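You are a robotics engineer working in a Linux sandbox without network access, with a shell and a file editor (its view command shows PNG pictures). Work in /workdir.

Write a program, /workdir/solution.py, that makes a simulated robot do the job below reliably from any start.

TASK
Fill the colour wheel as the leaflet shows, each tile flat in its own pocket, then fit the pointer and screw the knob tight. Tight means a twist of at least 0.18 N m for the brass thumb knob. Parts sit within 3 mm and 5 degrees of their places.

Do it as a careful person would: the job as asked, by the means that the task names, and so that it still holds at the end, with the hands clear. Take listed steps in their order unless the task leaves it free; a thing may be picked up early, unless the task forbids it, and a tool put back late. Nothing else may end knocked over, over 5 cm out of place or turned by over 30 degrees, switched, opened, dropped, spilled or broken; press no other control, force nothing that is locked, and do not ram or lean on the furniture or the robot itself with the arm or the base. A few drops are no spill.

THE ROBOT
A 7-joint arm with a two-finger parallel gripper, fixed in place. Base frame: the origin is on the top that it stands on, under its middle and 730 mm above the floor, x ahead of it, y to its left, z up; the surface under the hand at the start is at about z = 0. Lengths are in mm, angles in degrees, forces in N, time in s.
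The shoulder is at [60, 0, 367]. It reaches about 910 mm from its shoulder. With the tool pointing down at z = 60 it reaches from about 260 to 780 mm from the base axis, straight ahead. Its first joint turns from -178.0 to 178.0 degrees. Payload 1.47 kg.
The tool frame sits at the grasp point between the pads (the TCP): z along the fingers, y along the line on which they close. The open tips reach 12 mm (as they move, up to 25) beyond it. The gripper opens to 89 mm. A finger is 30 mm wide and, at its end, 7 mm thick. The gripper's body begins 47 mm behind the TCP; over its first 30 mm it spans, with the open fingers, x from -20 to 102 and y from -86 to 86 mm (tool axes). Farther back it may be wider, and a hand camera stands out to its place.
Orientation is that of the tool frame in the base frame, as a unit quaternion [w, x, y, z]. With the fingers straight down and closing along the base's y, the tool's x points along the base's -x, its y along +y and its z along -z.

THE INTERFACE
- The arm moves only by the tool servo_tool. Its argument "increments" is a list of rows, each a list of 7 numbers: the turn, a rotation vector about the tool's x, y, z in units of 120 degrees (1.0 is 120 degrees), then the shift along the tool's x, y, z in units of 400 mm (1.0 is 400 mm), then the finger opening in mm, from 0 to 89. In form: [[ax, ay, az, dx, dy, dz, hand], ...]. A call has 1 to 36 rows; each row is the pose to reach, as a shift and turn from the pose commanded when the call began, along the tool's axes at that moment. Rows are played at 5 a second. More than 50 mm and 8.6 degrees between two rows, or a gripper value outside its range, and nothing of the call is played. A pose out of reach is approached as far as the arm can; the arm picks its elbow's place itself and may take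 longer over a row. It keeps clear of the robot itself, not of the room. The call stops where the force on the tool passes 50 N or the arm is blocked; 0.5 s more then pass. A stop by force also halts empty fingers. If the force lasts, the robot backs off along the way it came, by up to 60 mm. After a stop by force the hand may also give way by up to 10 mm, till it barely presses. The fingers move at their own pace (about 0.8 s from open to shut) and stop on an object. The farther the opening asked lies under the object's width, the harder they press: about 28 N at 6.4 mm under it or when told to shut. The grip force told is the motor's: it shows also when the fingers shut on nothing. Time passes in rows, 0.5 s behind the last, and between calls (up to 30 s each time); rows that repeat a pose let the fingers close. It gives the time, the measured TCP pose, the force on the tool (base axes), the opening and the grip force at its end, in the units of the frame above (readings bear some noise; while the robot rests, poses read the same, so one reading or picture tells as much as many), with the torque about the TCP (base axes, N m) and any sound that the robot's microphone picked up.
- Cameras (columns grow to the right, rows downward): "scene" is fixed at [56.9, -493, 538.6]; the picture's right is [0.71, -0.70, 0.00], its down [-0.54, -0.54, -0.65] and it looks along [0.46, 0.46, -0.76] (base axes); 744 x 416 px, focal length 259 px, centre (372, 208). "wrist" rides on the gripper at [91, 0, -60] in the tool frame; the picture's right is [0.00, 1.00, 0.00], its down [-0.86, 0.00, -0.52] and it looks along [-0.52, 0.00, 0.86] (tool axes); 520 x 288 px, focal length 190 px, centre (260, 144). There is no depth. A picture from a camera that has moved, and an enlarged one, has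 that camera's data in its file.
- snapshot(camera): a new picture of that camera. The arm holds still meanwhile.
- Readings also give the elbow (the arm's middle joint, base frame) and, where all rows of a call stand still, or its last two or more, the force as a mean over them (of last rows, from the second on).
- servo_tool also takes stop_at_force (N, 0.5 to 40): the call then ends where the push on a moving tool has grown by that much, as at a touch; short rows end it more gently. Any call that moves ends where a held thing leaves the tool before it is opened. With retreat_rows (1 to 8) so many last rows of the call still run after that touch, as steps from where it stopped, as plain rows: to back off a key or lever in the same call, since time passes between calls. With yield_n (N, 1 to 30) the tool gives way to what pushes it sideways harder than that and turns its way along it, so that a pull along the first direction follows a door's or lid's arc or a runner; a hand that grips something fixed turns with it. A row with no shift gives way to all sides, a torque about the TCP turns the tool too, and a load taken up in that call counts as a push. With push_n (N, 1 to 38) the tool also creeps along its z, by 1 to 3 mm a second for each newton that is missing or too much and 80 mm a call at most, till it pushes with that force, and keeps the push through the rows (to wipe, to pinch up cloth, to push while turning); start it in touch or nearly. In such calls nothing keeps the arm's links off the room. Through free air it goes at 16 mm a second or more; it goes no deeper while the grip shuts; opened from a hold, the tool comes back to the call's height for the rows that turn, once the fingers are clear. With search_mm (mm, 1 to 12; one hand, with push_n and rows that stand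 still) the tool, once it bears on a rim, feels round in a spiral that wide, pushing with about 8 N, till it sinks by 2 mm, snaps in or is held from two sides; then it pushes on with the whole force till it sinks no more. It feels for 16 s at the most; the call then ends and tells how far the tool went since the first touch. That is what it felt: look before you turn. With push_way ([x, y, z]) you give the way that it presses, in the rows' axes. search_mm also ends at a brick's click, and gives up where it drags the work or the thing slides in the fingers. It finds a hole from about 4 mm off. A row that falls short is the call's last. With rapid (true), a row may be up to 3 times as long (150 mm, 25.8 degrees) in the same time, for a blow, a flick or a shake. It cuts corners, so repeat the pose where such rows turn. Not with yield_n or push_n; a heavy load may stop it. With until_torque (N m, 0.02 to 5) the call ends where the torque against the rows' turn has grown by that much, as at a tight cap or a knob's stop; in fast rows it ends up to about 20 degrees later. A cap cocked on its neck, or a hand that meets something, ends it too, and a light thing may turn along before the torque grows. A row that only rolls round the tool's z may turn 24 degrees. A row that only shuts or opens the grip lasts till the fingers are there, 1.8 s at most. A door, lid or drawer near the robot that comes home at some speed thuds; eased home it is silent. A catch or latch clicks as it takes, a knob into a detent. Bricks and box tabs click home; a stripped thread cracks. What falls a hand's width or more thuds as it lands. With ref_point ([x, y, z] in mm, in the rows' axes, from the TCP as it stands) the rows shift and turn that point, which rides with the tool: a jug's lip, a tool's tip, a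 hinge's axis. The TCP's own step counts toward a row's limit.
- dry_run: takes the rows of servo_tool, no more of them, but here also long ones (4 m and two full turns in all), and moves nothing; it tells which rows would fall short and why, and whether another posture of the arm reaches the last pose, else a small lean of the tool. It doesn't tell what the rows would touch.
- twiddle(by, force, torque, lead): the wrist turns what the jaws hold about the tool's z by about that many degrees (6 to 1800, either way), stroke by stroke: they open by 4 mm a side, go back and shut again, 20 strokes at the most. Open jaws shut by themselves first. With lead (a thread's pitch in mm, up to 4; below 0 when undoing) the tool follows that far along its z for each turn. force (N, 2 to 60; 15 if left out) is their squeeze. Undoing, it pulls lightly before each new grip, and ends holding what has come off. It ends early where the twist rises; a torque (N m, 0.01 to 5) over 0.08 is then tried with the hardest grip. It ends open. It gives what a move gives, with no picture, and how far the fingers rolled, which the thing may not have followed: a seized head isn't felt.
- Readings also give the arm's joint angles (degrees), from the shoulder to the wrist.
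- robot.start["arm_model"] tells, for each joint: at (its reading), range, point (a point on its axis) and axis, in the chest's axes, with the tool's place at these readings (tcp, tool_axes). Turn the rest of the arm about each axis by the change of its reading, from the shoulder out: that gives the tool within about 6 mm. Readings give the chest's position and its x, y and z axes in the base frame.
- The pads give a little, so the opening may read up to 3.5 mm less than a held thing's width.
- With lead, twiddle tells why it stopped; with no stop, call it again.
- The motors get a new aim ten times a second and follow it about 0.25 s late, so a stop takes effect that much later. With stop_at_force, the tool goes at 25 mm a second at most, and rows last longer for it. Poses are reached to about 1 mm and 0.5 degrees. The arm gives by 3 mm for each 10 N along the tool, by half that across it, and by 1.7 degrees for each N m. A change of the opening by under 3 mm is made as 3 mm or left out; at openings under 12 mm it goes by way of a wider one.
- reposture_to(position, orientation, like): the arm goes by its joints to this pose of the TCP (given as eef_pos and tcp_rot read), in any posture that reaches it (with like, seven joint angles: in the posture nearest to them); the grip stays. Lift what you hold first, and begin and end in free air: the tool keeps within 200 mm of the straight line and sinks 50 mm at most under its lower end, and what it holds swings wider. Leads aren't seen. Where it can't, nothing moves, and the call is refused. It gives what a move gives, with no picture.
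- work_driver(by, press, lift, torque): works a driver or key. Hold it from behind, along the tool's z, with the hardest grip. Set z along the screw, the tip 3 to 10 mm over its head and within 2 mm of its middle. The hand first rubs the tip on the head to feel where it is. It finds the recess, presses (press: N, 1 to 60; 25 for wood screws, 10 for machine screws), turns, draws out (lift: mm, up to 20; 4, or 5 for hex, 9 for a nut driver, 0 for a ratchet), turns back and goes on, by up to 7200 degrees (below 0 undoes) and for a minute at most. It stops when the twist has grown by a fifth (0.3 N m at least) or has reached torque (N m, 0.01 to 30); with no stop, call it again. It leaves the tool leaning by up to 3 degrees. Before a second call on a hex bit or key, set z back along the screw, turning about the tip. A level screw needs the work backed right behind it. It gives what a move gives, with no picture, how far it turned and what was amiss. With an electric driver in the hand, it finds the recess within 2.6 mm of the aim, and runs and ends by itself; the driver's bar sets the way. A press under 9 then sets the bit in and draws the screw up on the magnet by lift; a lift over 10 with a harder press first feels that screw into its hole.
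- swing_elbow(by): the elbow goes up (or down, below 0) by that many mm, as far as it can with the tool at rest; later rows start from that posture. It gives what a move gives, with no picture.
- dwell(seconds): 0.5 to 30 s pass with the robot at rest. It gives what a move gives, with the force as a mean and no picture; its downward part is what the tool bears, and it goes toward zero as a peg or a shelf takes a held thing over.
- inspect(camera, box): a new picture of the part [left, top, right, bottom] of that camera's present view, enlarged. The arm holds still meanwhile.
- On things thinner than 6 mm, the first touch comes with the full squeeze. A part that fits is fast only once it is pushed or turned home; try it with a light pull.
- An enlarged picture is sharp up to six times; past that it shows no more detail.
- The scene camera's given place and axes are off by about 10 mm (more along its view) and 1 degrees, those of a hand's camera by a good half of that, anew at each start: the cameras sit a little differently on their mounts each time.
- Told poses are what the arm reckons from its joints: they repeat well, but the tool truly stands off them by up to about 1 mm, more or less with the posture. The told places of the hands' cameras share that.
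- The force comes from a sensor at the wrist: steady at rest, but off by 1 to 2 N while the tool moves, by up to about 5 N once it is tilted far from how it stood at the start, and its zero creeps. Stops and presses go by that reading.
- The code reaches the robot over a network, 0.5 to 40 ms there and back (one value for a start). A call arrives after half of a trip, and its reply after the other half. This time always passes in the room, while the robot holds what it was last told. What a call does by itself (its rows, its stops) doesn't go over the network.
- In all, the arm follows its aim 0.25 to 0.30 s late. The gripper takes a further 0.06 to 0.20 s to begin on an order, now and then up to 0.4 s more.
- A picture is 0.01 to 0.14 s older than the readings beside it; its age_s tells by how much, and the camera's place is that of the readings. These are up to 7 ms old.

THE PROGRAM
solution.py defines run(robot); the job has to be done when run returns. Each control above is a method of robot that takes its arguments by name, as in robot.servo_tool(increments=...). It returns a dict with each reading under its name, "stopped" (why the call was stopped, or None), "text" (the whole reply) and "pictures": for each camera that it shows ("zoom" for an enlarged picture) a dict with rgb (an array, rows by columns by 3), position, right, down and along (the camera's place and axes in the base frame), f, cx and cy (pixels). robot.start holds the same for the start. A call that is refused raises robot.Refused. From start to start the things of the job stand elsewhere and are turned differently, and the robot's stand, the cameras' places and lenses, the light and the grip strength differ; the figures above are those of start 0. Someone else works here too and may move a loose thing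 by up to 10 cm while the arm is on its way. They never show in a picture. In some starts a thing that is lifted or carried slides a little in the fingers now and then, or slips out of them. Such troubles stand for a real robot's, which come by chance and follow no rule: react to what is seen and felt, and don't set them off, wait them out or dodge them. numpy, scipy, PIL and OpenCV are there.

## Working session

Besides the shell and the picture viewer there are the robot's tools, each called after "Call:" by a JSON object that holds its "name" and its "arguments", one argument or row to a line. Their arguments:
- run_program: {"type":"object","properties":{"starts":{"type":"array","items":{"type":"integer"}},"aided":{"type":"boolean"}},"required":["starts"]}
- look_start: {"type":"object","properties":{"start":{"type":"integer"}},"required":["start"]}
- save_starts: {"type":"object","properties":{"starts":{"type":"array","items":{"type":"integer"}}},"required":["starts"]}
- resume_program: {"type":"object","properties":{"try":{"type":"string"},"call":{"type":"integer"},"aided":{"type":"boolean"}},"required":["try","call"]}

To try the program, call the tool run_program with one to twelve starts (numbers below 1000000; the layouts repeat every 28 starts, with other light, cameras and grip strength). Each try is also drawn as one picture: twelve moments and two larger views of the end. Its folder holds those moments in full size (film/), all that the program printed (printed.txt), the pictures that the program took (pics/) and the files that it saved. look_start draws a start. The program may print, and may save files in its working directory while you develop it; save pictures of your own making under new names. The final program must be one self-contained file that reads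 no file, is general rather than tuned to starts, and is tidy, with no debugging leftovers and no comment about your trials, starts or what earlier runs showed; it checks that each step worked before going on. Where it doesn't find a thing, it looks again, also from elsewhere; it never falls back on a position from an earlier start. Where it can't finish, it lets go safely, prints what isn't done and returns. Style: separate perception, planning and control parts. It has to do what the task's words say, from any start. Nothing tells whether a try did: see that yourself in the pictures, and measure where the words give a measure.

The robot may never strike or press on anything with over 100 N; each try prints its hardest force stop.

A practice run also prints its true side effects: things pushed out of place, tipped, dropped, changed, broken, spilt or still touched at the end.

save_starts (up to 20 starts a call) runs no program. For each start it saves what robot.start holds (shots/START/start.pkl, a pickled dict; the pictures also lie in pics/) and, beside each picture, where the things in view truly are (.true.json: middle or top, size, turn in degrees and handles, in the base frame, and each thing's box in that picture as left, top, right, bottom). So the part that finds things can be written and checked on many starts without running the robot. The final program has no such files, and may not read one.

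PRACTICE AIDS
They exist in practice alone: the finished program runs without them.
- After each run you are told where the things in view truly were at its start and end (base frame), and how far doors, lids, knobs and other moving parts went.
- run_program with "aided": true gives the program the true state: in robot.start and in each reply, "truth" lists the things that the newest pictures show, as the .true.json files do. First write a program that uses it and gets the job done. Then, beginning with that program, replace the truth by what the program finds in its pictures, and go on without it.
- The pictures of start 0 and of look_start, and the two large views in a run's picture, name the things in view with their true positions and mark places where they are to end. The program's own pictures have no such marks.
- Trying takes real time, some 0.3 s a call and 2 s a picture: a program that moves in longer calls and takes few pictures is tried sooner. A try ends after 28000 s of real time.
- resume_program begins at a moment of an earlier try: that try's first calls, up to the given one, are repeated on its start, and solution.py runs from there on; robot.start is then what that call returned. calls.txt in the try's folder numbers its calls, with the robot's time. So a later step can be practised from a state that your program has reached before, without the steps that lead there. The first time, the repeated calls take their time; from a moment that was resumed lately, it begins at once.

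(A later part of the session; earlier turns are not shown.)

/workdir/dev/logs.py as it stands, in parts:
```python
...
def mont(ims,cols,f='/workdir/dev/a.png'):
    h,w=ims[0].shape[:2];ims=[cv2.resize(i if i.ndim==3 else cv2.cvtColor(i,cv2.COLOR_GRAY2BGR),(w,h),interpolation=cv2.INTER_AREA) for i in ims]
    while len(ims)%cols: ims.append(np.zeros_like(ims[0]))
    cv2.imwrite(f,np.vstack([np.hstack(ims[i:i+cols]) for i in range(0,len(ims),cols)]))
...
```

Call:
{"name": "run_program", "arguments": {
  "starts": [101,111,109,110,112,113,114,115,116,117,118,119]
}}

```text
start 101: the program ran to its end; ended at 1123 s after 584 calls; force stops 0; side effects: none; picture: runs/032_start101/film.png
truly, at the start (base frame, mm): colour wheel base middle [364.0, -83.0, 51.0], turned -135.0 degrees; yellow tile middle [328.0, 201.0, 13.0], turned 124.0 degrees; yellow orange tile middle [203.0, -426.0, 25.0], turned -107.0 degrees; orange tile middle [473.0, 330.0, 13.0], turned -2.0 degrees; red orange tile middle [695.0, 201.0, 25.0], turned 144.0 degrees; red tile middle [475.0, 83.0, 25.0], turned -133.0 degrees; red violet tile middle [200.0, -192.0, 25.0], turned -121.0 degrees; violet tile middle [475.0, 215.0, 25.0], turned -151.0 degrees; blue violet tile middle [609.0, 217.0, 25.0], turned -132.0 degrees; blue tile middle [543.0, 151.0, 25.0], turned -121.0 degrees; blue green tile middle [58.0, -344.0, 25.0], turned -31.0 degrees; green tile middle [5.0, -270.0, 25.0], turned -144.0 degrees; yellow green tile middle [87.0, -443.0, 21.0], turned -38.0 degrees; yellow tint tile middle [128.0, -258.0, 25.0], turned -148.0 degrees; orange tint tile middle [530.0, 26.0, 25.0], turned -148.0 degrees; red tint tile middle [70.0, -199.0, 25.0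], turned -135.0 degrees
truly, at the end (base frame, mm): colour wheel base middle [363.0, -83.0, 51.0], turned -135.0 degrees; yellow tile middle [435.0, -155.0, 47.0], turned -135.0 degrees; yellow orange tile middle [389.0, -182.0, 47.0], turned -165.0 degrees; orange tile middle [337.0, -181.0, 47.0], turned 165.0 degrees; red orange tile middle [291.0, -155.0, 47.0], turned 135.0 degrees; red tile middle [264.0, -109.0, 47.0], turned 105.0 degrees; red violet tile middle [264.0, -57.0, 47.0], turned 75.0 degrees; violet tile middle [291.0, -12.0, 47.0], turned 45.0 degrees; blue violet tile middle [337.0, 16.0, 47.0], turned 15.0 degrees; blue tile middle [389.0, 16.0, 47.0], turned -15.0 degrees; blue green tile middle [435.0, -11.0, 47.0], turned -45.0 degrees; green tile middle [461.0, -57.0, 47.0], turned -75.0 degrees; yellow green tile middle [461.0, -110.0, 47.0], turned -105.0 degrees; yellow tint tile middle [396.0, -117.0, 47.0], turned -135.0 degrees; orange tint tile middle [350.0, -129.0, 47.0], turned 165.0 degrees; red tint tile middle [317.0, -95.0, 47.0], turned 105.0 degrees
584 done: the wheel is full, the pointer on, the knob tight
584 calls 585 real 1418 cpu 104

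start 111: the program ran to its end; ended at 1264 s after 674 calls; force stops 0; side effects: none; picture: runs/032_start111/film.png
truly, at the start (base frame, mm): colour wheel base middle [470.0, 32.0, 51.0], turned -135.0 degrees; yellow tile middle [527.0, 391.0, 13.0], turned 39.0 degrees; yellow orange tile middle [311.0, -337.0, 25.0], turned 146.0 degrees; orange tile middle [613.0, 453.0, 20.0], turned 79.0 degrees; red orange tile middle [806.0, 367.0, 13.0], turned 13.0 degrees; red tile middle [656.0, 128.0, 25.0], turned -113.0 degrees; red violet tile middle [329.0, -245.0, 25.0], turned -115.0 degrees; violet tile middle [426.0, 263.0, 19.0], turned 51.0 degrees; blue violet tile middle [738.0, 308.0, 25.0], turned 22.0 degrees; blue tile middle [658.0, 264.0, 25.0], turned -46.0 degrees; blue green tile middle [152.0, -240.0, 25.0], turned -62.0 degrees; green tile middle [111.0, -155.0, 25.0], turned -145.0 degrees; yellow green tile middle [218.0, -363.0, 20.0], turned -140.0 degrees; yellow tint tile middle [234.0, -143.0, 25.0], turned -148.0 degrees; orange tint tile middle [858.0, 281.0, 21.0], turned 138.0 degrees; red tint tile middle [176.0, -84.0, 25.0], turned -135.0 degrees
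truly, at the end (base frame, mm): colour wheel base middle [470.0, 32.0, 51.0], turned -135.0 degrees; yellow tile middle [543.0, -40.0, 47.0], turned -135.0 degrees; yellow orange tile middle [497.0, -67.0, 47.0], turned -165.0 degrees; orange tile middle [444.0, -66.0, 47.0], turned 165.0 degrees; red orange tile middle [398.0, -39.0, 47.0], turned 135.0 degrees; red tile middle [372.0, 6.0, 47.0], turned 105.0 degrees; red violet tile middle [372.0, 59.0, 47.0], turned 75.0 degrees; violet tile middle [399.0, 104.0, 47.0], turned 45.0 degrees; blue violet tile middle [444.0, 131.0, 47.0], turned 15.0 degrees; blue tile middle [497.0, 131.0, 47.0], turned -15.0 degrees; blue green tile middle [543.0, 104.0, 47.0], turned -45.0 degrees; green tile middle [569.0, 58.0, 47.0], turned -75.0 degrees; yellow green tile middle [568.0, 5.0, 47.0], turned -105.0 degrees; yellow tint tile middle [503.0, -2.0, 47.0], turned -135.0 degrees; orange tint tile middle [458.0, -13.0, 47.0], turned 165.0 degrees; red tint tile middle [424.0, 20.0, 47.0], turned 105.0 degrees
92 REFUSED reposture_to it found no way there; nothing moved
113 setback: the green is no longer where it was
674 done: the wheel is full, the pointer on, the knob tight
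674 calls 675 real 1494 cpu 115

start 109: the program ran to its end; ended at 1336 s after 696 calls; force stops 0; side effects: none; picture: runs/032_start109/film.png
truly, at the start (base frame, mm): colour wheel base middle [310.0, 255.0, 51.0], turned -90.0 degrees; yellow tile middle [97.0, 529.0, 13.0], turned 170.0 degrees; yellow orange tile middle [355.0, -36.0, 25.0], turned -97.0 degrees; orange tile middle [162.0, 649.0, 25.0], turned 31.0 degrees; red orange tile middle [355.0, 640.0, 25.0], turned -90.0 degrees; red tile middle [358.0, 545.0, 25.0], turned 61.0 degrees; red violet tile middle [271.0, 62.0, 25.0], turned -76.0 degrees; violet tile middle [94.0, 336.0, 13.0], turned -163.0 degrees; blue violet tile middle [271.0, 703.0, 22.0], turned 29.0 degrees; blue tile middle [271.0, 547.0, 25.0], turned -76.0 degrees; blue green tile middle [271.0, -131.0, 25.0], turned -98.0 degrees; green tile middle [188.0, -131.0, 25.0], turned -99.0 degrees; yellow green tile middle [349.0, -120.0, 25.0], turned -127.0 degrees; yellow tint tile middle [467.0, -74.0, 25.0], turned -68.0 degrees; orange tint tile middle [350.0, 450.0, 25.0], turned -103.0 degrees; red tint tile middle [184.0, -35.0, 25.0], turned -90.0 degrees
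truly, at the end (base frame, mm): colour wheel base middle [310.0, 255.0, 51.0], turned -92.0 degrees; yellow tile middle [413.0, 252.0, 47.0], turned -91.0 degrees; yellow orange tile middle [397.0, 202.0, 47.0], turned -121.0 degrees; orange tile middle [359.0, 166.0, 47.0], turned -152.0 degrees; red orange tile middle [308.0, 153.0, 47.0], turned 178.0 degrees; red tile middle [256.0, 168.0, 47.0], turned 149.0 degrees; red violet tile middle [220.0, 206.0, 47.0], turned 118.0 degrees; violet tile middle [209.0, 258.0, 47.0], turned 88.0 degrees; blue violet tile middle [223.0, 308.0, 47.0], turned 58.0 degrees; blue tile middle [262.0, 345.0, 47.0], turned 28.0 degrees; blue green tile middle [314.0, 357.0, 47.0], turned -2.0 degrees; green tile middle [364.0, 341.0, 47.0], turned -32.0 degrees; yellow green tile middle [400.0, 304.0, 47.0], turned -61.0 degrees; yellow tint tile middle [357.0, 254.0, 47.0], turned -92.0 degrees; orange tint tile middle [333.0, 213.0, 47.0], turned -152.0 degrees; red tint tile middle [286.0, 215.0, 47.0], turned 148.0 degrees
48 setback: a move ended early: stopped in row 15: the held thing left the tool; the commanded pose is now the measured one
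63 setback: the blue is no longer where it was
193 setback: a move ended early: stopped in row 13: the held thing left the tool; the commanded pose is now the measured one
696 done: the wheel is full, the pointer on, the knob tight
696 calls 697 real 1549 cpu 122

start 110: the program ran to its end; ended at 1265 s after 679 calls; force stops 0; side effects: none; picture: runs/032_start110/film.png
truly, at the start (base frame, mm): colour wheel base middle [400.0, -39.0, 51.0], turned -135.0 degrees; yellow tile middle [486.0, 276.0, 25.0], turned -107.0 degrees; yellow orange tile middle [243.0, -369.0, 25.0], turned 85.0 degrees; orange tile middle [563.0, 361.0, 25.0], turned -42.0 degrees; red orange tile middle [770.0, 245.0, 19.0], turned -147.0 degrees; red tile middle [510.0, 127.0, 25.0], turned -134.0 degrees; red violet tile middle [235.0, -148.0, 25.0], turned -121.0 degrees; violet tile middle [385.0, 225.0, 19.0], turned -113.0 degrees; blue violet tile middle [664.0, 240.0, 25.0], turned 140.0 degrees; blue tile middle [578.0, 195.0, 25.0], turned -121.0 degrees; blue green tile middle [99.0, -284.0, 25.0], turned -143.0 degrees; green tile middle [40.0, -226.0, 25.0], turned -145.0 degrees; yellow green tile middle [115.0, -391.0, 22.0], turned -5.0 degrees; yellow tint tile middle [163.0, -214.0, 25.0], turned -148.0 degrees; orange tint tile middle [566.0, 70.0, 25.0], turned -148.0 degrees; red tint tile middle [105.0, -155.0, 25.0], turned -135.0 degrees
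truly, at the end (base frame, mm): colour wheel base middle [398.0, -39.0, 51.0], turned -135.0 degrees; yellow tile middle [470.0, -111.0, 47.0], turned -135.0 degrees; yellow orange tile middle [424.0, -137.0, 47.0], turned -165.0 degrees; orange tile middle [372.0, -138.0, 47.0], turned 165.0 degrees; red orange tile middle [326.0, -111.0, 47.0], turned 134.0 degrees; red tile middle [300.0, -66.0, 47.0], turned 105.0 degrees; red violet tile middle [299.0, -13.0, 47.0], turned 75.0 degrees; violet tile middle [326.0, 33.0, 47.0], turned 45.0 degrees; blue violet tile middle [372.0, 59.0, 47.0], turned 15.0 degrees; blue tile middle [425.0, 59.0, 47.0], turned -15.0 degrees; blue green tile middle [470.0, 33.0, 47.0], turned -45.0 degrees; green tile middle [496.0, -13.0, 47.0], turned -75.0 degrees; yellow green tile middle [497.0, -65.0, 47.0], turned -105.0 degrees; yellow tint tile middle [431.0, -72.0, 47.0], turned -135.0 degrees; orange tint tile middle [385.0, -85.0, 47.0], turned 165.0 degrees; red tint tile middle [352.0, -52.0, 47.0], turned 105.0 degrees
137 setback: a move ended early: stopped in row 9: the held thing left the tool; the commanded pose is now the measured one
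679 done: the wheel is full, the pointer on, the knob tight
679 calls 680 real 1505 cpu 120

start 112: the program ran to its end; ended at 1187 s after 605 calls; force stops 0; side effects: none; picture: runs/032_start112/film.png
truly, at the start (base frame, mm): colour wheel base middle [420.0, -59.0, 51.0], turned 136.0 degrees; yellow tile middle [481.0, 230.0, 25.0], turned 122.0 degrees; yellow orange tile middle [229.0, -289.0, 25.0], turned 115.0 degrees; orange tile middle [578.0, 384.0, 25.0], turned 56.0 degrees; red orange tile middle [800.0, 220.0, 19.0], turned -69.0 degrees; red tile middle [510.0, 127.0, 25.0], turned -134.0 degrees; red violet tile middle [235.0, -148.0, 25.0], turned -121.0 degrees; violet tile middle [270.0, 128.0, 13.0], turned 56.0 degrees; blue violet tile middle [720.0, 324.0, 13.0], turned 28.0 degrees; blue tile middle [578.0, 195.0, 25.0], turned -121.0 degrees; blue green tile middle [253.0, -400.0, 25.0], turned -111.0 degrees; green tile middle [40.0, -226.0, 25.0], turned -145.0 degrees; yellow green tile middle [91.0, -370.0, 21.0], turned -162.0 degrees; yellow tint tile middle [163.0, -214.0, 25.0], turned -148.0 degrees; orange tint tile middle [566.0, 70.0, 25.0], turned -148.0 degrees; red tint tile middle [105.0, -154.0, 25.0], turned -135.0 degrees
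truly, at the end (base frame, mm): colour wheel base middle [418.0, -58.0, 51.0], turned 136.0 degrees; yellow tile middle [347.0, -131.0, 47.0], turned 136.0 degrees; yellow orange tile middle [320.0, -87.0, 47.0], turned 106.0 degrees; orange tile middle [319.0, -33.0, 47.0], turned 75.0 degrees; red orange tile middle [344.0, 12.0, 47.0], turned 46.0 degrees; red tile middle [390.0, 40.0, 47.0], turned 16.0 degrees; red violet tile middle [443.0, 41.0, 47.0], turned -14.0 degrees; violet tile middle [489.0, 14.0, 47.0], turned -45.0 degrees; blue violet tile middle [516.0, -31.0, 47.0], turned -74.0 degrees; blue tile middle [517.0, -83.0, 47.0], turned -105.0 degrees; blue green tile middle [491.0, -130.0, 47.0], turned -134.0 degrees; green tile middle [445.0, -156.0, 47.0], turned -164.0 degrees; yellow green tile middle [392.0, -157.0, 47.0], turned 166.0 degrees; yellow tint tile middle [385.0, -93.0, 47.0], turned 136.0 degrees; orange tint tile middle [372.0, -46.0, 47.0], turned 76.0 degrees; red tint tile middle [405.0, -12.0, 47.0], turned 16.0 degrees
605 done: the wheel is full, the pointer on, the knob tight
605 calls 606 real 1440 cpu 106

start 113: the program ran to its end; ended at 1340 s after 706 calls; force stops 0; side effects: none; picture: runs/032_start113/film.png
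truly, at the start (base frame, mm): colour wheel base middle [310.0, 55.0, 51.0], turned -90.0 degrees; yellow tile middle [177.0, 361.0, 25.0], turned -162.0 degrees; yellow orange tile middle [355.0, -236.0, 25.0], turned -97.0 degrees; orange tile middle [90.0, 410.0, 13.0], turned 134.0 degrees; red orange tile middle [355.0, 440.0, 25.0], turned -90.0 degrees; red tile middle [271.0, 250.0, 25.0], turned -88.0 degrees; red violet tile middle [428.0, -177.0, 25.0], turned -173.0 degrees; violet tile middle [122.0, 254.0, 21.0], turned -47.0 degrees; blue violet tile middle [355.0, 533.0, 13.0], turned -9.0 degrees; blue tile middle [271.0, 347.0, 25.0], turned -76.0 degrees; blue green tile middle [458.0, -316.0, 25.0], turned 82.0 degrees; green tile middle [188.0, -331.0, 25.0], turned -99.0 degrees; yellow green tile middle [283.0, -398.0, 21.0], turned -115.0 degrees; yellow tint tile middle [267.0, -235.0, 25.0], turned -103.0 degrees; orange tint tile middle [350.0, 250.0, 25.0], turned -103.0 degrees; red tint tile middle [184.0, -235.0, 25.0], turned -90.0 degrees
truly, at the end (base frame, mm): colour wheel base middle [305.0, 54.0, 51.0], turned -91.0 degrees; yellow tile middle [407.0, 53.0, 47.0], turned -91.0 degrees; yellow orange tile middle [392.0, 2.0, 47.0], turned -121.0 degrees; orange tile middle [354.0, -35.0, 47.0], turned -151.0 degrees; red orange tile middle [303.0, -47.0, 47.0], turned 179.0 degrees; red tile middle [253.0, -33.0, 47.0], turned 149.0 degrees; red violet tile middle [215.0, 5.0, 47.0], turned 119.0 degrees; violet tile middle [203.0, 56.0, 47.0], turned 89.0 degrees; blue violet tile middle [217.0, 107.0, 47.0], turned 59.0 degrees; blue tile middle [256.0, 144.0, 47.0], turned 29.0 degrees; blue green tile middle [307.0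, 156.0, 47.0], turned -1.0 degrees; green tile middle [358.0, 142.0, 47.0], turned -31.0 degrees; yellow green tile middle [394.0, 104.0, 47.0], turned -61.0 degrees; yellow tint tile middle [352.0, 53.0, 47.0], turned -91.0 degrees; orange tint tile middle [328.0, 13.0, 47.0], turned -151.0 degrees; red tint tile middle [281.0, 14.0, 47.0], turned 149.0 degrees
706 done: the wheel is full, the pointer on, the knob tight
706 calls 707 real 1551 cpu 118

start 114: the program ran to its end; ended at 1489 s after 799 calls; force stops 0; side effects: none; picture: runs/032_start114/film.png
truly, at the start (base frame, mm): colour wheel base middle [400.0, -39.0, 51.0], turned -135.0 degrees; yellow tile middle [378.0, 228.0, 13.0], turned 105.0 degrees; yellow orange tile middle [185.0, -422.0, 25.0], turned 145.0 degrees; orange tile middle [520.0, 277.0, 25.0], turned -63.0 degrees; red orange tile middle [750.0, 290.0, 13.0], turned 29.0 degrees; red tile middle [510.0, 127.0, 25.0], turned -134.0 degrees; red violet tile middle [251.0, -169.0, 25.0], turned -103.0 degrees; violet tile middle [452.0, 186.0, 25.0], turned -127.0 degrees; blue violet tile middle [680.0, 233.0, 25.0], turned 155.0 degrees; blue tile middle [578.0, 195.0, 25.0], turned -121.0 degrees; blue green tile middle [229.0, -267.0, 25.0], turned -20.0 degrees; green tile middle [37.0, -318.0, 20.0], turned -117.0 degrees; yellow green tile middle [159.0, -343.0, 25.0], turned -132.0 degrees; yellow tint tile middle [163.0, -214.0, 25.0], turned -148.0 degrees; orange tint tile middle [578.0, 61.0, 25.0], turned -50.0 degrees; red tint tile middle [105.0, -155.0, 25.0], turned -135.0 degrees
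truly, at the end (base frame, mm): colour wheel base middle [394.0, -40.0, 51.0], turned -135.0 degrees; yellow tile middle [466.0, -111.0, 47.0], turned -135.0 degrees; yellow orange tile middle [421.0, -138.0, 47.0], turned -165.0 degrees; orange tile middle [368.0, -138.0, 47.0], turned 165.0 degrees; red orange tile middle [322.0, -111.0, 47.0], turned 135.0 degrees; red tile middle [296.0, -66.0, 47.0], turned 105.0 degrees; red violet tile middle [296.0, -13.0, 47.0], turned 74.0 degrees; violet tile middle [323.0, 32.0, 47.0], turned 45.0 degrees; blue violet tile middle [368.0, 59.0, 47.0], turned 15.0 degrees; blue tile middle [421.0, 59.0, 47.0], turned -15.0 degrees; blue green tile middle [466.0, 32.0, 47.0], turned -45.0 degrees; green tile middle [493.0, -14.0, 47.0], turned -75.0 degrees; yellow green tile middle [493.0, -66.0, 47.0], turned -105.0 degrees; yellow tint tile middle [428.0, -73.0, 47.0], turned -135.0 degrees; orange tint tile middle [382.0, -85.0, 47.0], turned 165.0 degrees; red tint tile middle [349.0, -52.0, 47.0], turned 106.0 degrees
144 setback: the green is not in sight
176 setback: the green is not in sight
605 setback: the pointer does not sit right
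637 setback: the pointer is not in sight
799 done: the wheel is full, the pointer on, the knob tight
799 calls 800 real 1659 cpu 159

start 115: the program ran to its end; ended at 1260 s after 651 calls; force stops 0; side effects: none; picture: runs/032_start115/film.png
truly, at the start (base frame, mm): colour wheel base middle [310.0, 255.0, 51.0], turned -90.0 degrees; yellow tile middle [117.0, 301.0, 20.0], turned -152.0 degrees; yellow orange tile middle [390.0, -28.0, 25.0], turned -65.0 degrees; orange tile middle [105.0, 525.0, 13.0], turned 36.0 degrees; red orange tile middle [355.0, 640.0, 25.0], turned -90.0 degrees; red tile middle [271.0, 450.0, 25.0], turned -88.0 degrees; red violet tile middle [271.0, 62.0, 25.0], turned -76.0 degrees; violet tile middle [214.0, 681.0, 25.0], turned 99.0 degrees; blue violet tile middle [393.0, 718.0, 19.0], turned -173.0 degrees; blue tile middle [271.0, 590.0, 25.0], turned -107.0 degrees; blue green tile middle [432.0, -196.0, 21.0], turned 8.0 degrees; green tile middle [188.0, -131.0, 25.0], turned -99.0 degrees; yellow green tile middle [283.0, -164.0, 25.0], turned -66.0 degrees; yellow tint tile middle [477.0, -24.0, 25.0], turned -73.0 degrees; orange tint tile middle [350.0, 450.0, 25.0], turned -103.0 degrees; red tint tile middle [184.0, -35.0, 25.0], turned -90.0 degrees
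truly, at the end (base frame, mm): colour wheel base middle [309.0, 254.0, 51.0], turned -90.0 degrees; yellow tile middle [411.0, 255.0, 47.0], turned -90.0 degrees; yellow orange tile middle [398.0, 204.0, 47.0], turned -120.0 degrees; orange tile middle [360.0, 167.0, 47.0], turned -150.0 degrees; red orange tile middle [309.0, 152.0, 47.0], turned 180.0 degrees; red tile middle [258.0, 167.0, 47.0], turned 150.0 degrees; red violet tile middle [220.0, 204.0, 47.0], turned 119.0 degrees; violet tile middle [208.0, 254.0, 47.0], turned 90.0 degrees; blue violet tile middle [221.0, 306.0, 47.0], turned 61.0 degrees; blue tile middle [258.0, 343.0, 47.0], turned 30.0 degrees; blue green tile middle [310.0, 357.0, 47.0], turned 0.0 degrees; green tile middle [360.0, 343.0, 47.0], turned -30.0 degrees; yellow green tile middle [397.0, 306.0, 47.0], turned -60.0 degrees; yellow tint tile middle [357.0, 255.0, 47.0], turned -90.0 degrees; orange tint tile middle [333.0, 214.0, 47.0], turned -150.0 degrees; red tint tile middle [286.0, 213.0, 47.0], turned 150.0 degrees
651 done: the wheel is full, the pointer on, the knob tight
651 calls 652 real 1533 cpu 109

start 116: the program ran to its end; ended at 1273 s after 660 calls; force stops 0; side effects: none; picture: runs/032_start116/film.png
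truly, at the start (base frame, mm): colour wheel base middle [356.0, 237.0, 51.0], turned 89.0 degrees; yellow tile middle [130.0, 540.0, 23.0], turned 6.0 degrees; yellow orange tile middle [310.0, 48.0, 25.0], turned 112.0 degrees; orange tile middle [102.0, 645.0, 13.0], turned 10.0 degrees; red orange tile middle [362.0, 616.0, 25.0], turned -42.0 degrees; red tile middle [269.0, 615.0, 25.0], turned -106.0 degrees; red violet tile middle [477.0, -100.0, 25.0], turned -137.0 degrees; violet tile middle [123.0, 446.0, 21.0], turned 19.0 degrees; blue violet tile middle [363.0, 735.0, 13.0], turned 21.0 degrees; blue tile middle [273.0, 528.0, 25.0], turned -76.0 degrees; blue green tile middle [296.0, -152.0, 25.0], turned -85.0 degrees; green tile middle [195.0, -151.0, 25.0], turned -99.0 degrees; yellow green tile middle [362.0, -148.0, 25.0], turned -86.0 degrees; yellow tint tile middle [273.0, -55.0, 25.0], turned -102.0 degrees; orange tint tile middle [353.0, 431.0, 25.0], turned -103.0 degrees; red tint tile middle [190.0, -55.0, 25.0], turned -89.0 degrees
truly, at the end (base frame, mm): colour wheel base middle [282.0, 236.0, 51.0], turned 87.0 degrees; yellow tile middle [181.0, 242.0, 47.0], turned 87.0 degrees; yellow orange tile middle [197.0, 292.0, 47.0], turned 57.0 degrees; orange tile middle [236.0, 327.0, 47.0], turned 27.0 degrees; red orange tile middle [288.0, 338.0, 47.0], turned -3.0 degrees; red tile middle [338.0, 322.0, 47.0], turned -33.0 degrees; red violet tile middle [373.0, 282.0, 47.0], turned -63.0 degrees; violet tile middle [384.0, 230.0, 47.0], turned -94.0 degrees; blue violet tile middle [367.0, 181.0, 47.0], turned -123.0 degrees; blue tile middle [328.0, 145.0, 47.0], turned -153.0 degrees; blue green tile middle [277.0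, 134.0, 47.0], turned 177.0 degrees; green tile middle [226.0, 151.0, 47.0], turned 148.0 degrees; yellow green tile middle [191.0, 189.0, 47.0], turned 117.0 degrees; yellow tint tile middle [235.0, 239.0, 47.0], turned 87.0 degrees; orange tint tile middle [261.0, 278.0, 47.0], turned 27.0 degrees; red tint tile middle [308.0, 275.0, 47.0], turned -33.0 degrees
15 setback: the views of the wheel disagree
660 done: the wheel is full, the pointer on, the knob tight
660 calls 661 real 1550 cpu 127

start 117: the program ran to its end; ended at 1153 s after 604 calls; force stops 0; side effects: none; picture: runs/032_start117/film.png
truly, at the start (base frame, mm): colour wheel base middle [315.0, 271.0, 51.0], turned -90.0 degrees; yellow tile middle [115.0, 657.0, 18.0], turned 3.0 degrees; yellow orange tile middle [358.0, -108.0, 25.0], turned 163.0 degrees; orange tile middle [205.0, 664.0, 25.0], turned 112.0 degrees; red orange tile middle [373.0, 680.0, 25.0], turned -174.0 degrees; red tile middle [277.0, 467.0, 25.0], turned -89.0 degrees; red violet tile middle [275.0, 78.0, 25.0], turned -76.0 degrees; violet tile middle [184.0, 564.0, 25.0], turned 133.0 degrees; blue violet tile middle [278.0, 657.0, 25.0], turned -87.0 degrees; blue tile middle [277.0, 563.0, 25.0], turned -77.0 degrees; blue green tile middle [269.0, -165.0, 25.0], turned 16.0 degrees; green tile middle [191.0, -114.0, 25.0], turned -100.0 degrees; yellow green tile middle [456.0, -98.0, 25.0], turned 60.0 degrees; yellow tint tile middle [270.0, -19.0, 25.0], turned -103.0 degrees; orange tint tile middle [360.0, 489.0, 25.0], turned 12.0 degrees; red tint tile middle [187.0, -18.0, 25.0], turned -90.0 degrees
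truly, at the end (base frame, mm): colour wheel base middle [315.0, 271.0, 51.0], turned -90.0 degrees; yellow tile middle [417.0, 271.0, 47.0], turned -90.0 degrees; yellow orange tile middle [403.0, 219.0, 47.0], turned -120.0 degrees; orange tile middle [365.0, 182.0, 47.0], turned -150.0 degrees; red orange tile middle [314.0, 169.0, 47.0], turned 180.0 degrees; red tile middle [264.0, 183.0, 47.0], turned 149.0 degrees; red violet tile middle [226.0, 220.0, 47.0], turned 119.0 degrees; violet tile middle [213.0, 271.0, 47.0], turned 89.0 degrees; blue violet tile middle [226.0, 322.0, 47.0], turned 60.0 degrees; blue tile middle [264.0, 360.0, 47.0], turned 30.0 degrees; blue green tile middle [315.0, 373.0, 47.0], turned -1.0 degrees; green tile middle [367.0, 359.0, 47.0], turned -31.0 degrees; yellow green tile middle [403.0, 321.0, 47.0], turned -60.0 degrees; yellow tint tile middle [362.0, 271.0, 47.0], turned -90.0 degrees; orange tint tile middle [338.0, 229.0, 47.0], turned -150.0 degrees; red tint tile middle [291.0, 230.0, 47.0], turned 150.0 degrees
604 done: the wheel is full, the pointer on, the knob tight
604 calls 605 real 1433 cpu 103

start 118: the program ran to its end; ended at 1239 s after 646 calls; force stops 0; side effects: none; picture: runs/032_start118/film.png
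truly, at the start (base frame, mm): colour wheel base middle [310.0, 255.0, 51.0], turned -90.0 degrees; yellow tile middle [103.0, 665.0, 18.0], turned -151.0 degrees; yellow orange tile middle [407.0, 19.0, 25.0], turned 30.0 degrees; orange tile middle [155.0, 574.0, 25.0], turned -64.0 degrees; red orange tile middle [262.0, 739.0, 13.0], turned 36.0 degrees; red tile middle [271.0, 450.0, 25.0], turned -88.0 degrees; red violet tile middle [271.0, 62.0, 25.0], turned -76.0 degrees; violet tile middle [125.0, 249.0, 21.0], turned 79.0 degrees; blue violet tile middle [364.0, 707.0, 21.0], turned -17.0 degrees; blue tile middle [271.0, 547.0, 25.0], turned -76.0 degrees; blue green tile middle [271.0, -131.0, 25.0], turned -98.0 degrees; green tile middle [188.0, -131.0, 25.0], turned -99.0 degrees; yellow green tile middle [365.0, -142.0, 25.0], turned 2.0 degrees; yellow tint tile middle [266.0, -35.0, 25.0], turned -103.0 degrees; orange tint tile middle [350.0, 450.0, 25.0], turned -103.0 degrees; red tint tile middle [184.0, -35.0, 25.0], turned -90.0 degrees
truly, at the end (base frame, mm): colour wheel base middle [310.0, 255.0, 51.0], turned -90.0 degrees; yellow tile middle [411.0, 255.0, 47.0], turned -90.0 degrees; yellow orange tile middle [397.0, 204.0, 47.0], turned -120.0 degrees; orange tile middle [361.0, 167.0, 47.0], turned -150.0 degrees; red orange tile middle [309.0, 153.0, 47.0], turned -179.0 degrees; red tile middle [259.0, 167.0, 47.0], turned 150.0 degrees; red violet tile middle [221.0, 204.0, 47.0], turned 120.0 degrees; violet tile middle [208.0, 255.0, 47.0], turned 90.0 degrees; blue violet tile middle [222.0, 306.0, 47.0], turned 60.0 degrees; blue tile middle [259.0, 343.0, 47.0], turned 30.0 degrees; blue green tile middle [310.0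, 357.0, 47.0], turned 0.0 degrees; green tile middle [360.0, 343.0, 47.0], turned -30.0 degrees; yellow green tile middle [398.0, 306.0, 47.0], turned -60.0 degrees; yellow tint tile middle [357.0, 255.0, 47.0], turned -90.0 degrees; orange tint tile middle [333.0, 214.0, 47.0], turned -150.0 degrees; red tint tile middle [286.0, 214.0, 47.0], turned 150.0 degrees
67 setback: the fingers shut to 0.0 mm on the red
434 setback: a move ended early: stopped in row 7: the held thing left the tool; the commanded pose is now the measured one
646 done: the wheel is full, the pointer on, the knob tight
646 calls 647 real 1471 cpu 115

start 119: the program ran to its end; ended at 1169 s after 620 calls; force stops 0; side effects: none; picture: runs/032_start119/film.png
truly, at the start (base frame, mm): colour wheel base middle [400.0, -39.0, 51.0], turned -135.0 degrees; yellow tile middle [420.0, 266.0, 13.0], turned -137.0 degrees; yellow orange tile middle [161.0, -443.0, 20.0], turned -117.0 degrees; orange tile middle [492.0, 319.0, 21.0], turned 170.0 degrees; red orange tile middle [643.0, 139.0, 25.0], turned -135.0 degrees; red tile middle [510.0, 127.0, 25.0], turned -134.0 degrees; red violet tile middle [238.0, -172.0, 25.0], turned 132.0 degrees; violet tile middle [310.0, 174.0, 13.0], turned 141.0 degrees; blue violet tile middle [670.0, 291.0, 25.0], turned -133.0 degrees; blue tile middle [578.0, 195.0, 25.0], turned -121.0 degrees; blue green tile middle [194.0, -353.0, 25.0], turned 48.0 degrees; green tile middle [40.0, -226.0, 25.0], turned -145.0 degrees; yellow green tile middle [298.0, -372.0, 25.0], turned 137.0 degrees; yellow tint tile middle [163.0, -214.0, 25.0], turned -148.0 degrees; orange tint tile middle [566.0, 70.0, 25.0], turned -148.0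 degrees; red tint tile middle [105.0, -155.0, 25.0], turned -135.0 degrees
truly, at the end (base frame, mm): colour wheel base middle [397.0, -39.0, 51.0], turned -135.0 degrees; yellow tile middle [470.0, -111.0, 47.0], turned -135.0 degrees; yellow orange tile middle [424.0, -137.0, 47.0], turned -164.0 degrees; orange tile middle [371.0, -137.0, 47.0], turned 165.0 degrees; red orange tile middle [325.0, -111.0, 47.0], turned 135.0 degrees; red tile middle [299.0, -66.0, 47.0], turned 106.0 degrees; red violet tile middle [299.0, -12.0, 47.0], turned 76.0 degrees; violet tile middle [326.0, 33.0, 47.0], turned 45.0 degrees; blue violet tile middle [371.0, 60.0, 47.0], turned 15.0 degrees; blue tile middle [423.0, 60.0, 47.0], turned -15.0 degrees; blue green tile middle [470.0, 33.0, 47.0], turned -45.0 degrees; green tile middle [496.0, -13.0, 47.0], turned -75.0 degrees; yellow green tile middle [496.0, -65.0, 47.0], turned -105.0 degrees; yellow tint tile middle [431.0, -72.0, 47.0], turned -135.0 degrees; orange tint tile middle [385.0, -84.0, 47.0], turned 165.0 degrees; red tint tile middle [351.0, -51.0, 47.0], turned 105.0 degrees
620 done: the wheel is full, the pointer on, the knob tight
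620 calls 621 real 1483 cpu 107
```

```bash
cd /workdir/dev; cat > t86.py <<'E'
from logs import *
ims=[]
for d in sorted(glob.glob(f'/workdir/runs/{sys.argv[1]}_*')):
    f=sorted(glob.glob(d+'/pics/*_wrist.png'),key=lambda p:int(p.split('/')[-1].split('_')[0]))[-1]
    im=cv2.imread(f);h,w=im.shape[:2];im=cv2.resize(im[:,w//2-h//2:w//2+h//2],(400,400),interpolation=cv2.INTER_CUBIC)
    cv2.putText(im,d.split('start')[1],(5,20),0,.7,(255,255,255),2);ims.append(im)
mont(ims,4)
E
python t86.py 032; grep -n "green \|green$" ../runs/032_start114/trace.txt | grep -v "yellow green\|blue green\|tint" | cut -c1-160|head; grep -A50 "review unfitted" ../runs/032_start114/trace.txt | head -48 | cut -c1-170; grep -h "touch knob" ../runs/032_*/trace.txt | cut -c1-100
```

```text
43:144 t270 PRINT setback: the green is not in sight
44:176 t325 PRINT setback: the green is not in sight
45:194 t357 measure green 2 [  34.19 -311.24    7.03] yaw -29.26 tilt 20.34 0.98
46:194 t357  grip green w 14.00 swing 0 pitch 0.00 [-96. 322.  41.  48.  13.  15.] [ -2. 432.  70.  -3.  -0.   0.]
53:206 t383  touch green [-0.26  0.02 -0.73  0.1  -0.07 -0.25] 13.70
56:212 t390  seated green [ 0.22 -0.1   0.49  0.03  0.22 -0.14] 1.00
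57:212 t390 FITTED green
261:551 t993  seated green [ 0.2  -0.23 -0.34 -0.42  0.69 -0.28] 1.00
388:764 t1450  seated green [ 0.21 -0.53  0.06 -0.12 -0.04 -0.29] 1.00
565 t993 review unfitted ['pointer', 'knob']
570 t1005 measure pointer 2 [693.22  77.53  19.48] yaw 44.89 tilt 0.59 0.73
572 t1010 measure pointer 3 [692.82  77.65  19.74] yaw 44.90 tilt 0.21 0.79
574 t1014 measure pointer 4 [692.89  77.65  19.68] yaw 44.99 tilt 0.11 0.69
574 t1014  grip pointer w 24.00 swing 0 pitch 0.00 [  7. 638.  46.  38.  -0.  -0.] [ -7. 343.  91.  51.  -0.  -0.]
576 t1017  pre [-0.4  -0.25  0.05  0.02  0.24  0.17] 0.75
578 t1021  picked 23.90 [-0.2 -0.4  0. ]
580 t1025  held 1 [ 1.05  0.33 -0.01  0.   -0.22 -0.43] 0.91
580 t1025  wheel [-0.59 -0.61  0.22  0.16 -0.14  0.09] 0.95
583 t1028  held 1 [ 0.73  0.01 -0.01  0.   -0.13 -0.02] 0.89
583 t1028  wheel [-0.25 -0.28  0.37  0.25 -0.11 -0.05] 0.90
585 t1030  touch pointer [-0.54 -0.35 24.34 -0.29 -0.19 -0.11] 23.90
587 t1033  press 0.00 0.00
589 t1037  press 0.80 0.10
591 t1042  press 1.60 0.00
593 t1048  press 2.40 22.60
597 t1053  let go
599 t1055  wheel [ 0.77 -0.8   0.27  0.19 -0.13  0.16] 0.94
599 t1055  seated pointer [ 0.38  0.35 -0.04 -0.15 -0.32 -4.44] 0.79
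601 t1058  wheel [ 0.21  0.28 -0.    0.    0.    0.58] 0.72
603 t1063  wheel [ 0.11 -0.07  0.11  0.19 -0.18 -0.36] 0.97
603 t1063  seated pointer [ 0.21  0.5   0.03  0.01 -0.01 -4.17] 0.70
605 t1065  wheel [ 0.12  0.29  0.   -0.    0.    0.49] 0.74
605 t1065 PRINT setback: the pointer does not sit right
607 t1070  wheel [ 0.15  0.27  0.   -0.    0.    0.46] 0.74
609 t1074  seated pointer [ 0.75 -0.88 -0.09  0.06 -0.22 -1.26] 0.14
637 t1116 PRINT setback: the pointer is not in sight
639 t1120  wheel [-0.01  0.22  0.   -0.    0.    0.52] 0.74
641 t1124  seated pointer [ 0.65 -0.22  0.28 -0.6  -0.07  1.25] 0.68
641 t1124  grip pointer w 24.00 swing 0 pitch 0.00 [ -7. 341.  91.  47.  -0.  -0.] [ -7. 342.  91.  52.   0.   0.]
643 t1126  pre [ 0.12 -0.5  -0.   -0.01  0.06  0.29] 0.85
645 t1131  picked 23.90 [-0.1 -0.3  0. ]
647 t1133  held 1 [-1.06 -0.34  0.02  0.    0.    0.07] 0.90
647 t1133  wheel [ 0.01 -0.84  0.44  0.11 -0.12 -0.32] 0.95
650 t1135  held 1 [-0.55  0.    0.03 -0.   -0.16  0.02] 0.88
650 t1135  wheel [-0.2   0.5   0.    0.25 -0.1  -0.13] 0.92
652 t1139  touch pointer [-0.66  0.08 21.45 -0.01 -0.19 -0.03] 23.90
654 t1141  press 0.00 5.30
656 t1145  press 0.80 16.30
660 t1150  let go
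662 t1152  wheel [ 0.04 -0.09  0.2   0.16 -0.09  0.1 ] 0.96
662 t1152  seated pointer [-0.54 -0.19 -0.07 -0.06 -0.42 -0.25] 0.77
662 t1152 FITTED pointer
670 t1167 measure knob 4 [ 335.39 -265.15   11.69] yaw 1.11 tilt 1.17 0.90
670 t1167  grip knob w 27.60 swing 0 pitch 0.00 [-44. 382.  41.  -5.  -0.   0.] [ -7. 341. 106.   2.  -0.  -0.]
672 t1175  pre [ 0.8   0.63 -0.05  0.09  0.04 -3.98] 0.97
674 t1180  picked 27.70 [0.2 0.5 0.2]
676 t1183  held 1 [ 0.99 -0.62 -0.06 -0.1  -0.08 -1.1 ] 0.87
512 t881  touch knob [-1.   -0.05  5.83  0.16  0.05 -0.1 ] 27.50
624 t1103  touch knob [ 0.38  0.56 11.47 -0.14  0.12  0.04] 27.60
566 t989  touch knob [-0.18  0.23  6.33 -0.08 -0.03 -0.17] 27.60
555 t983  touch knob [ 0.03 -0.06 11.34  0.29 -0.06  0.17] 27.60
532 t939  touch knob [-0.06  0.46  5.82  0.15  0.19 -0.11] 27.60
591 t1054  touch knob [ 0.32  0.08 11.65 -0.25 -0.03  0.04] 28.00
681 t1188  touch knob [-0.03  0.38 10.68  0.04  0.23 -0.23] 27.70
568 t986  touch knob [-0.08 -0.21  5.93 -0.04 -0.08  0.13] 27.60
592 t1052  touch knob [-0.2  -0.1   5.63 -0.19 -0.05  0.01] 27.60
536 t931  touch knob [-0.29 -0.37  5.58  0.01  0.07 -0.15] 28.10
576 t1006  touch knob [ 0.38  0.44 11.94  0.3  -0.02 -0.05] 27.50
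551 t942  touch knob [-0.25  0.28  5.64  0.05 -0.11  0.11] 27.90
```

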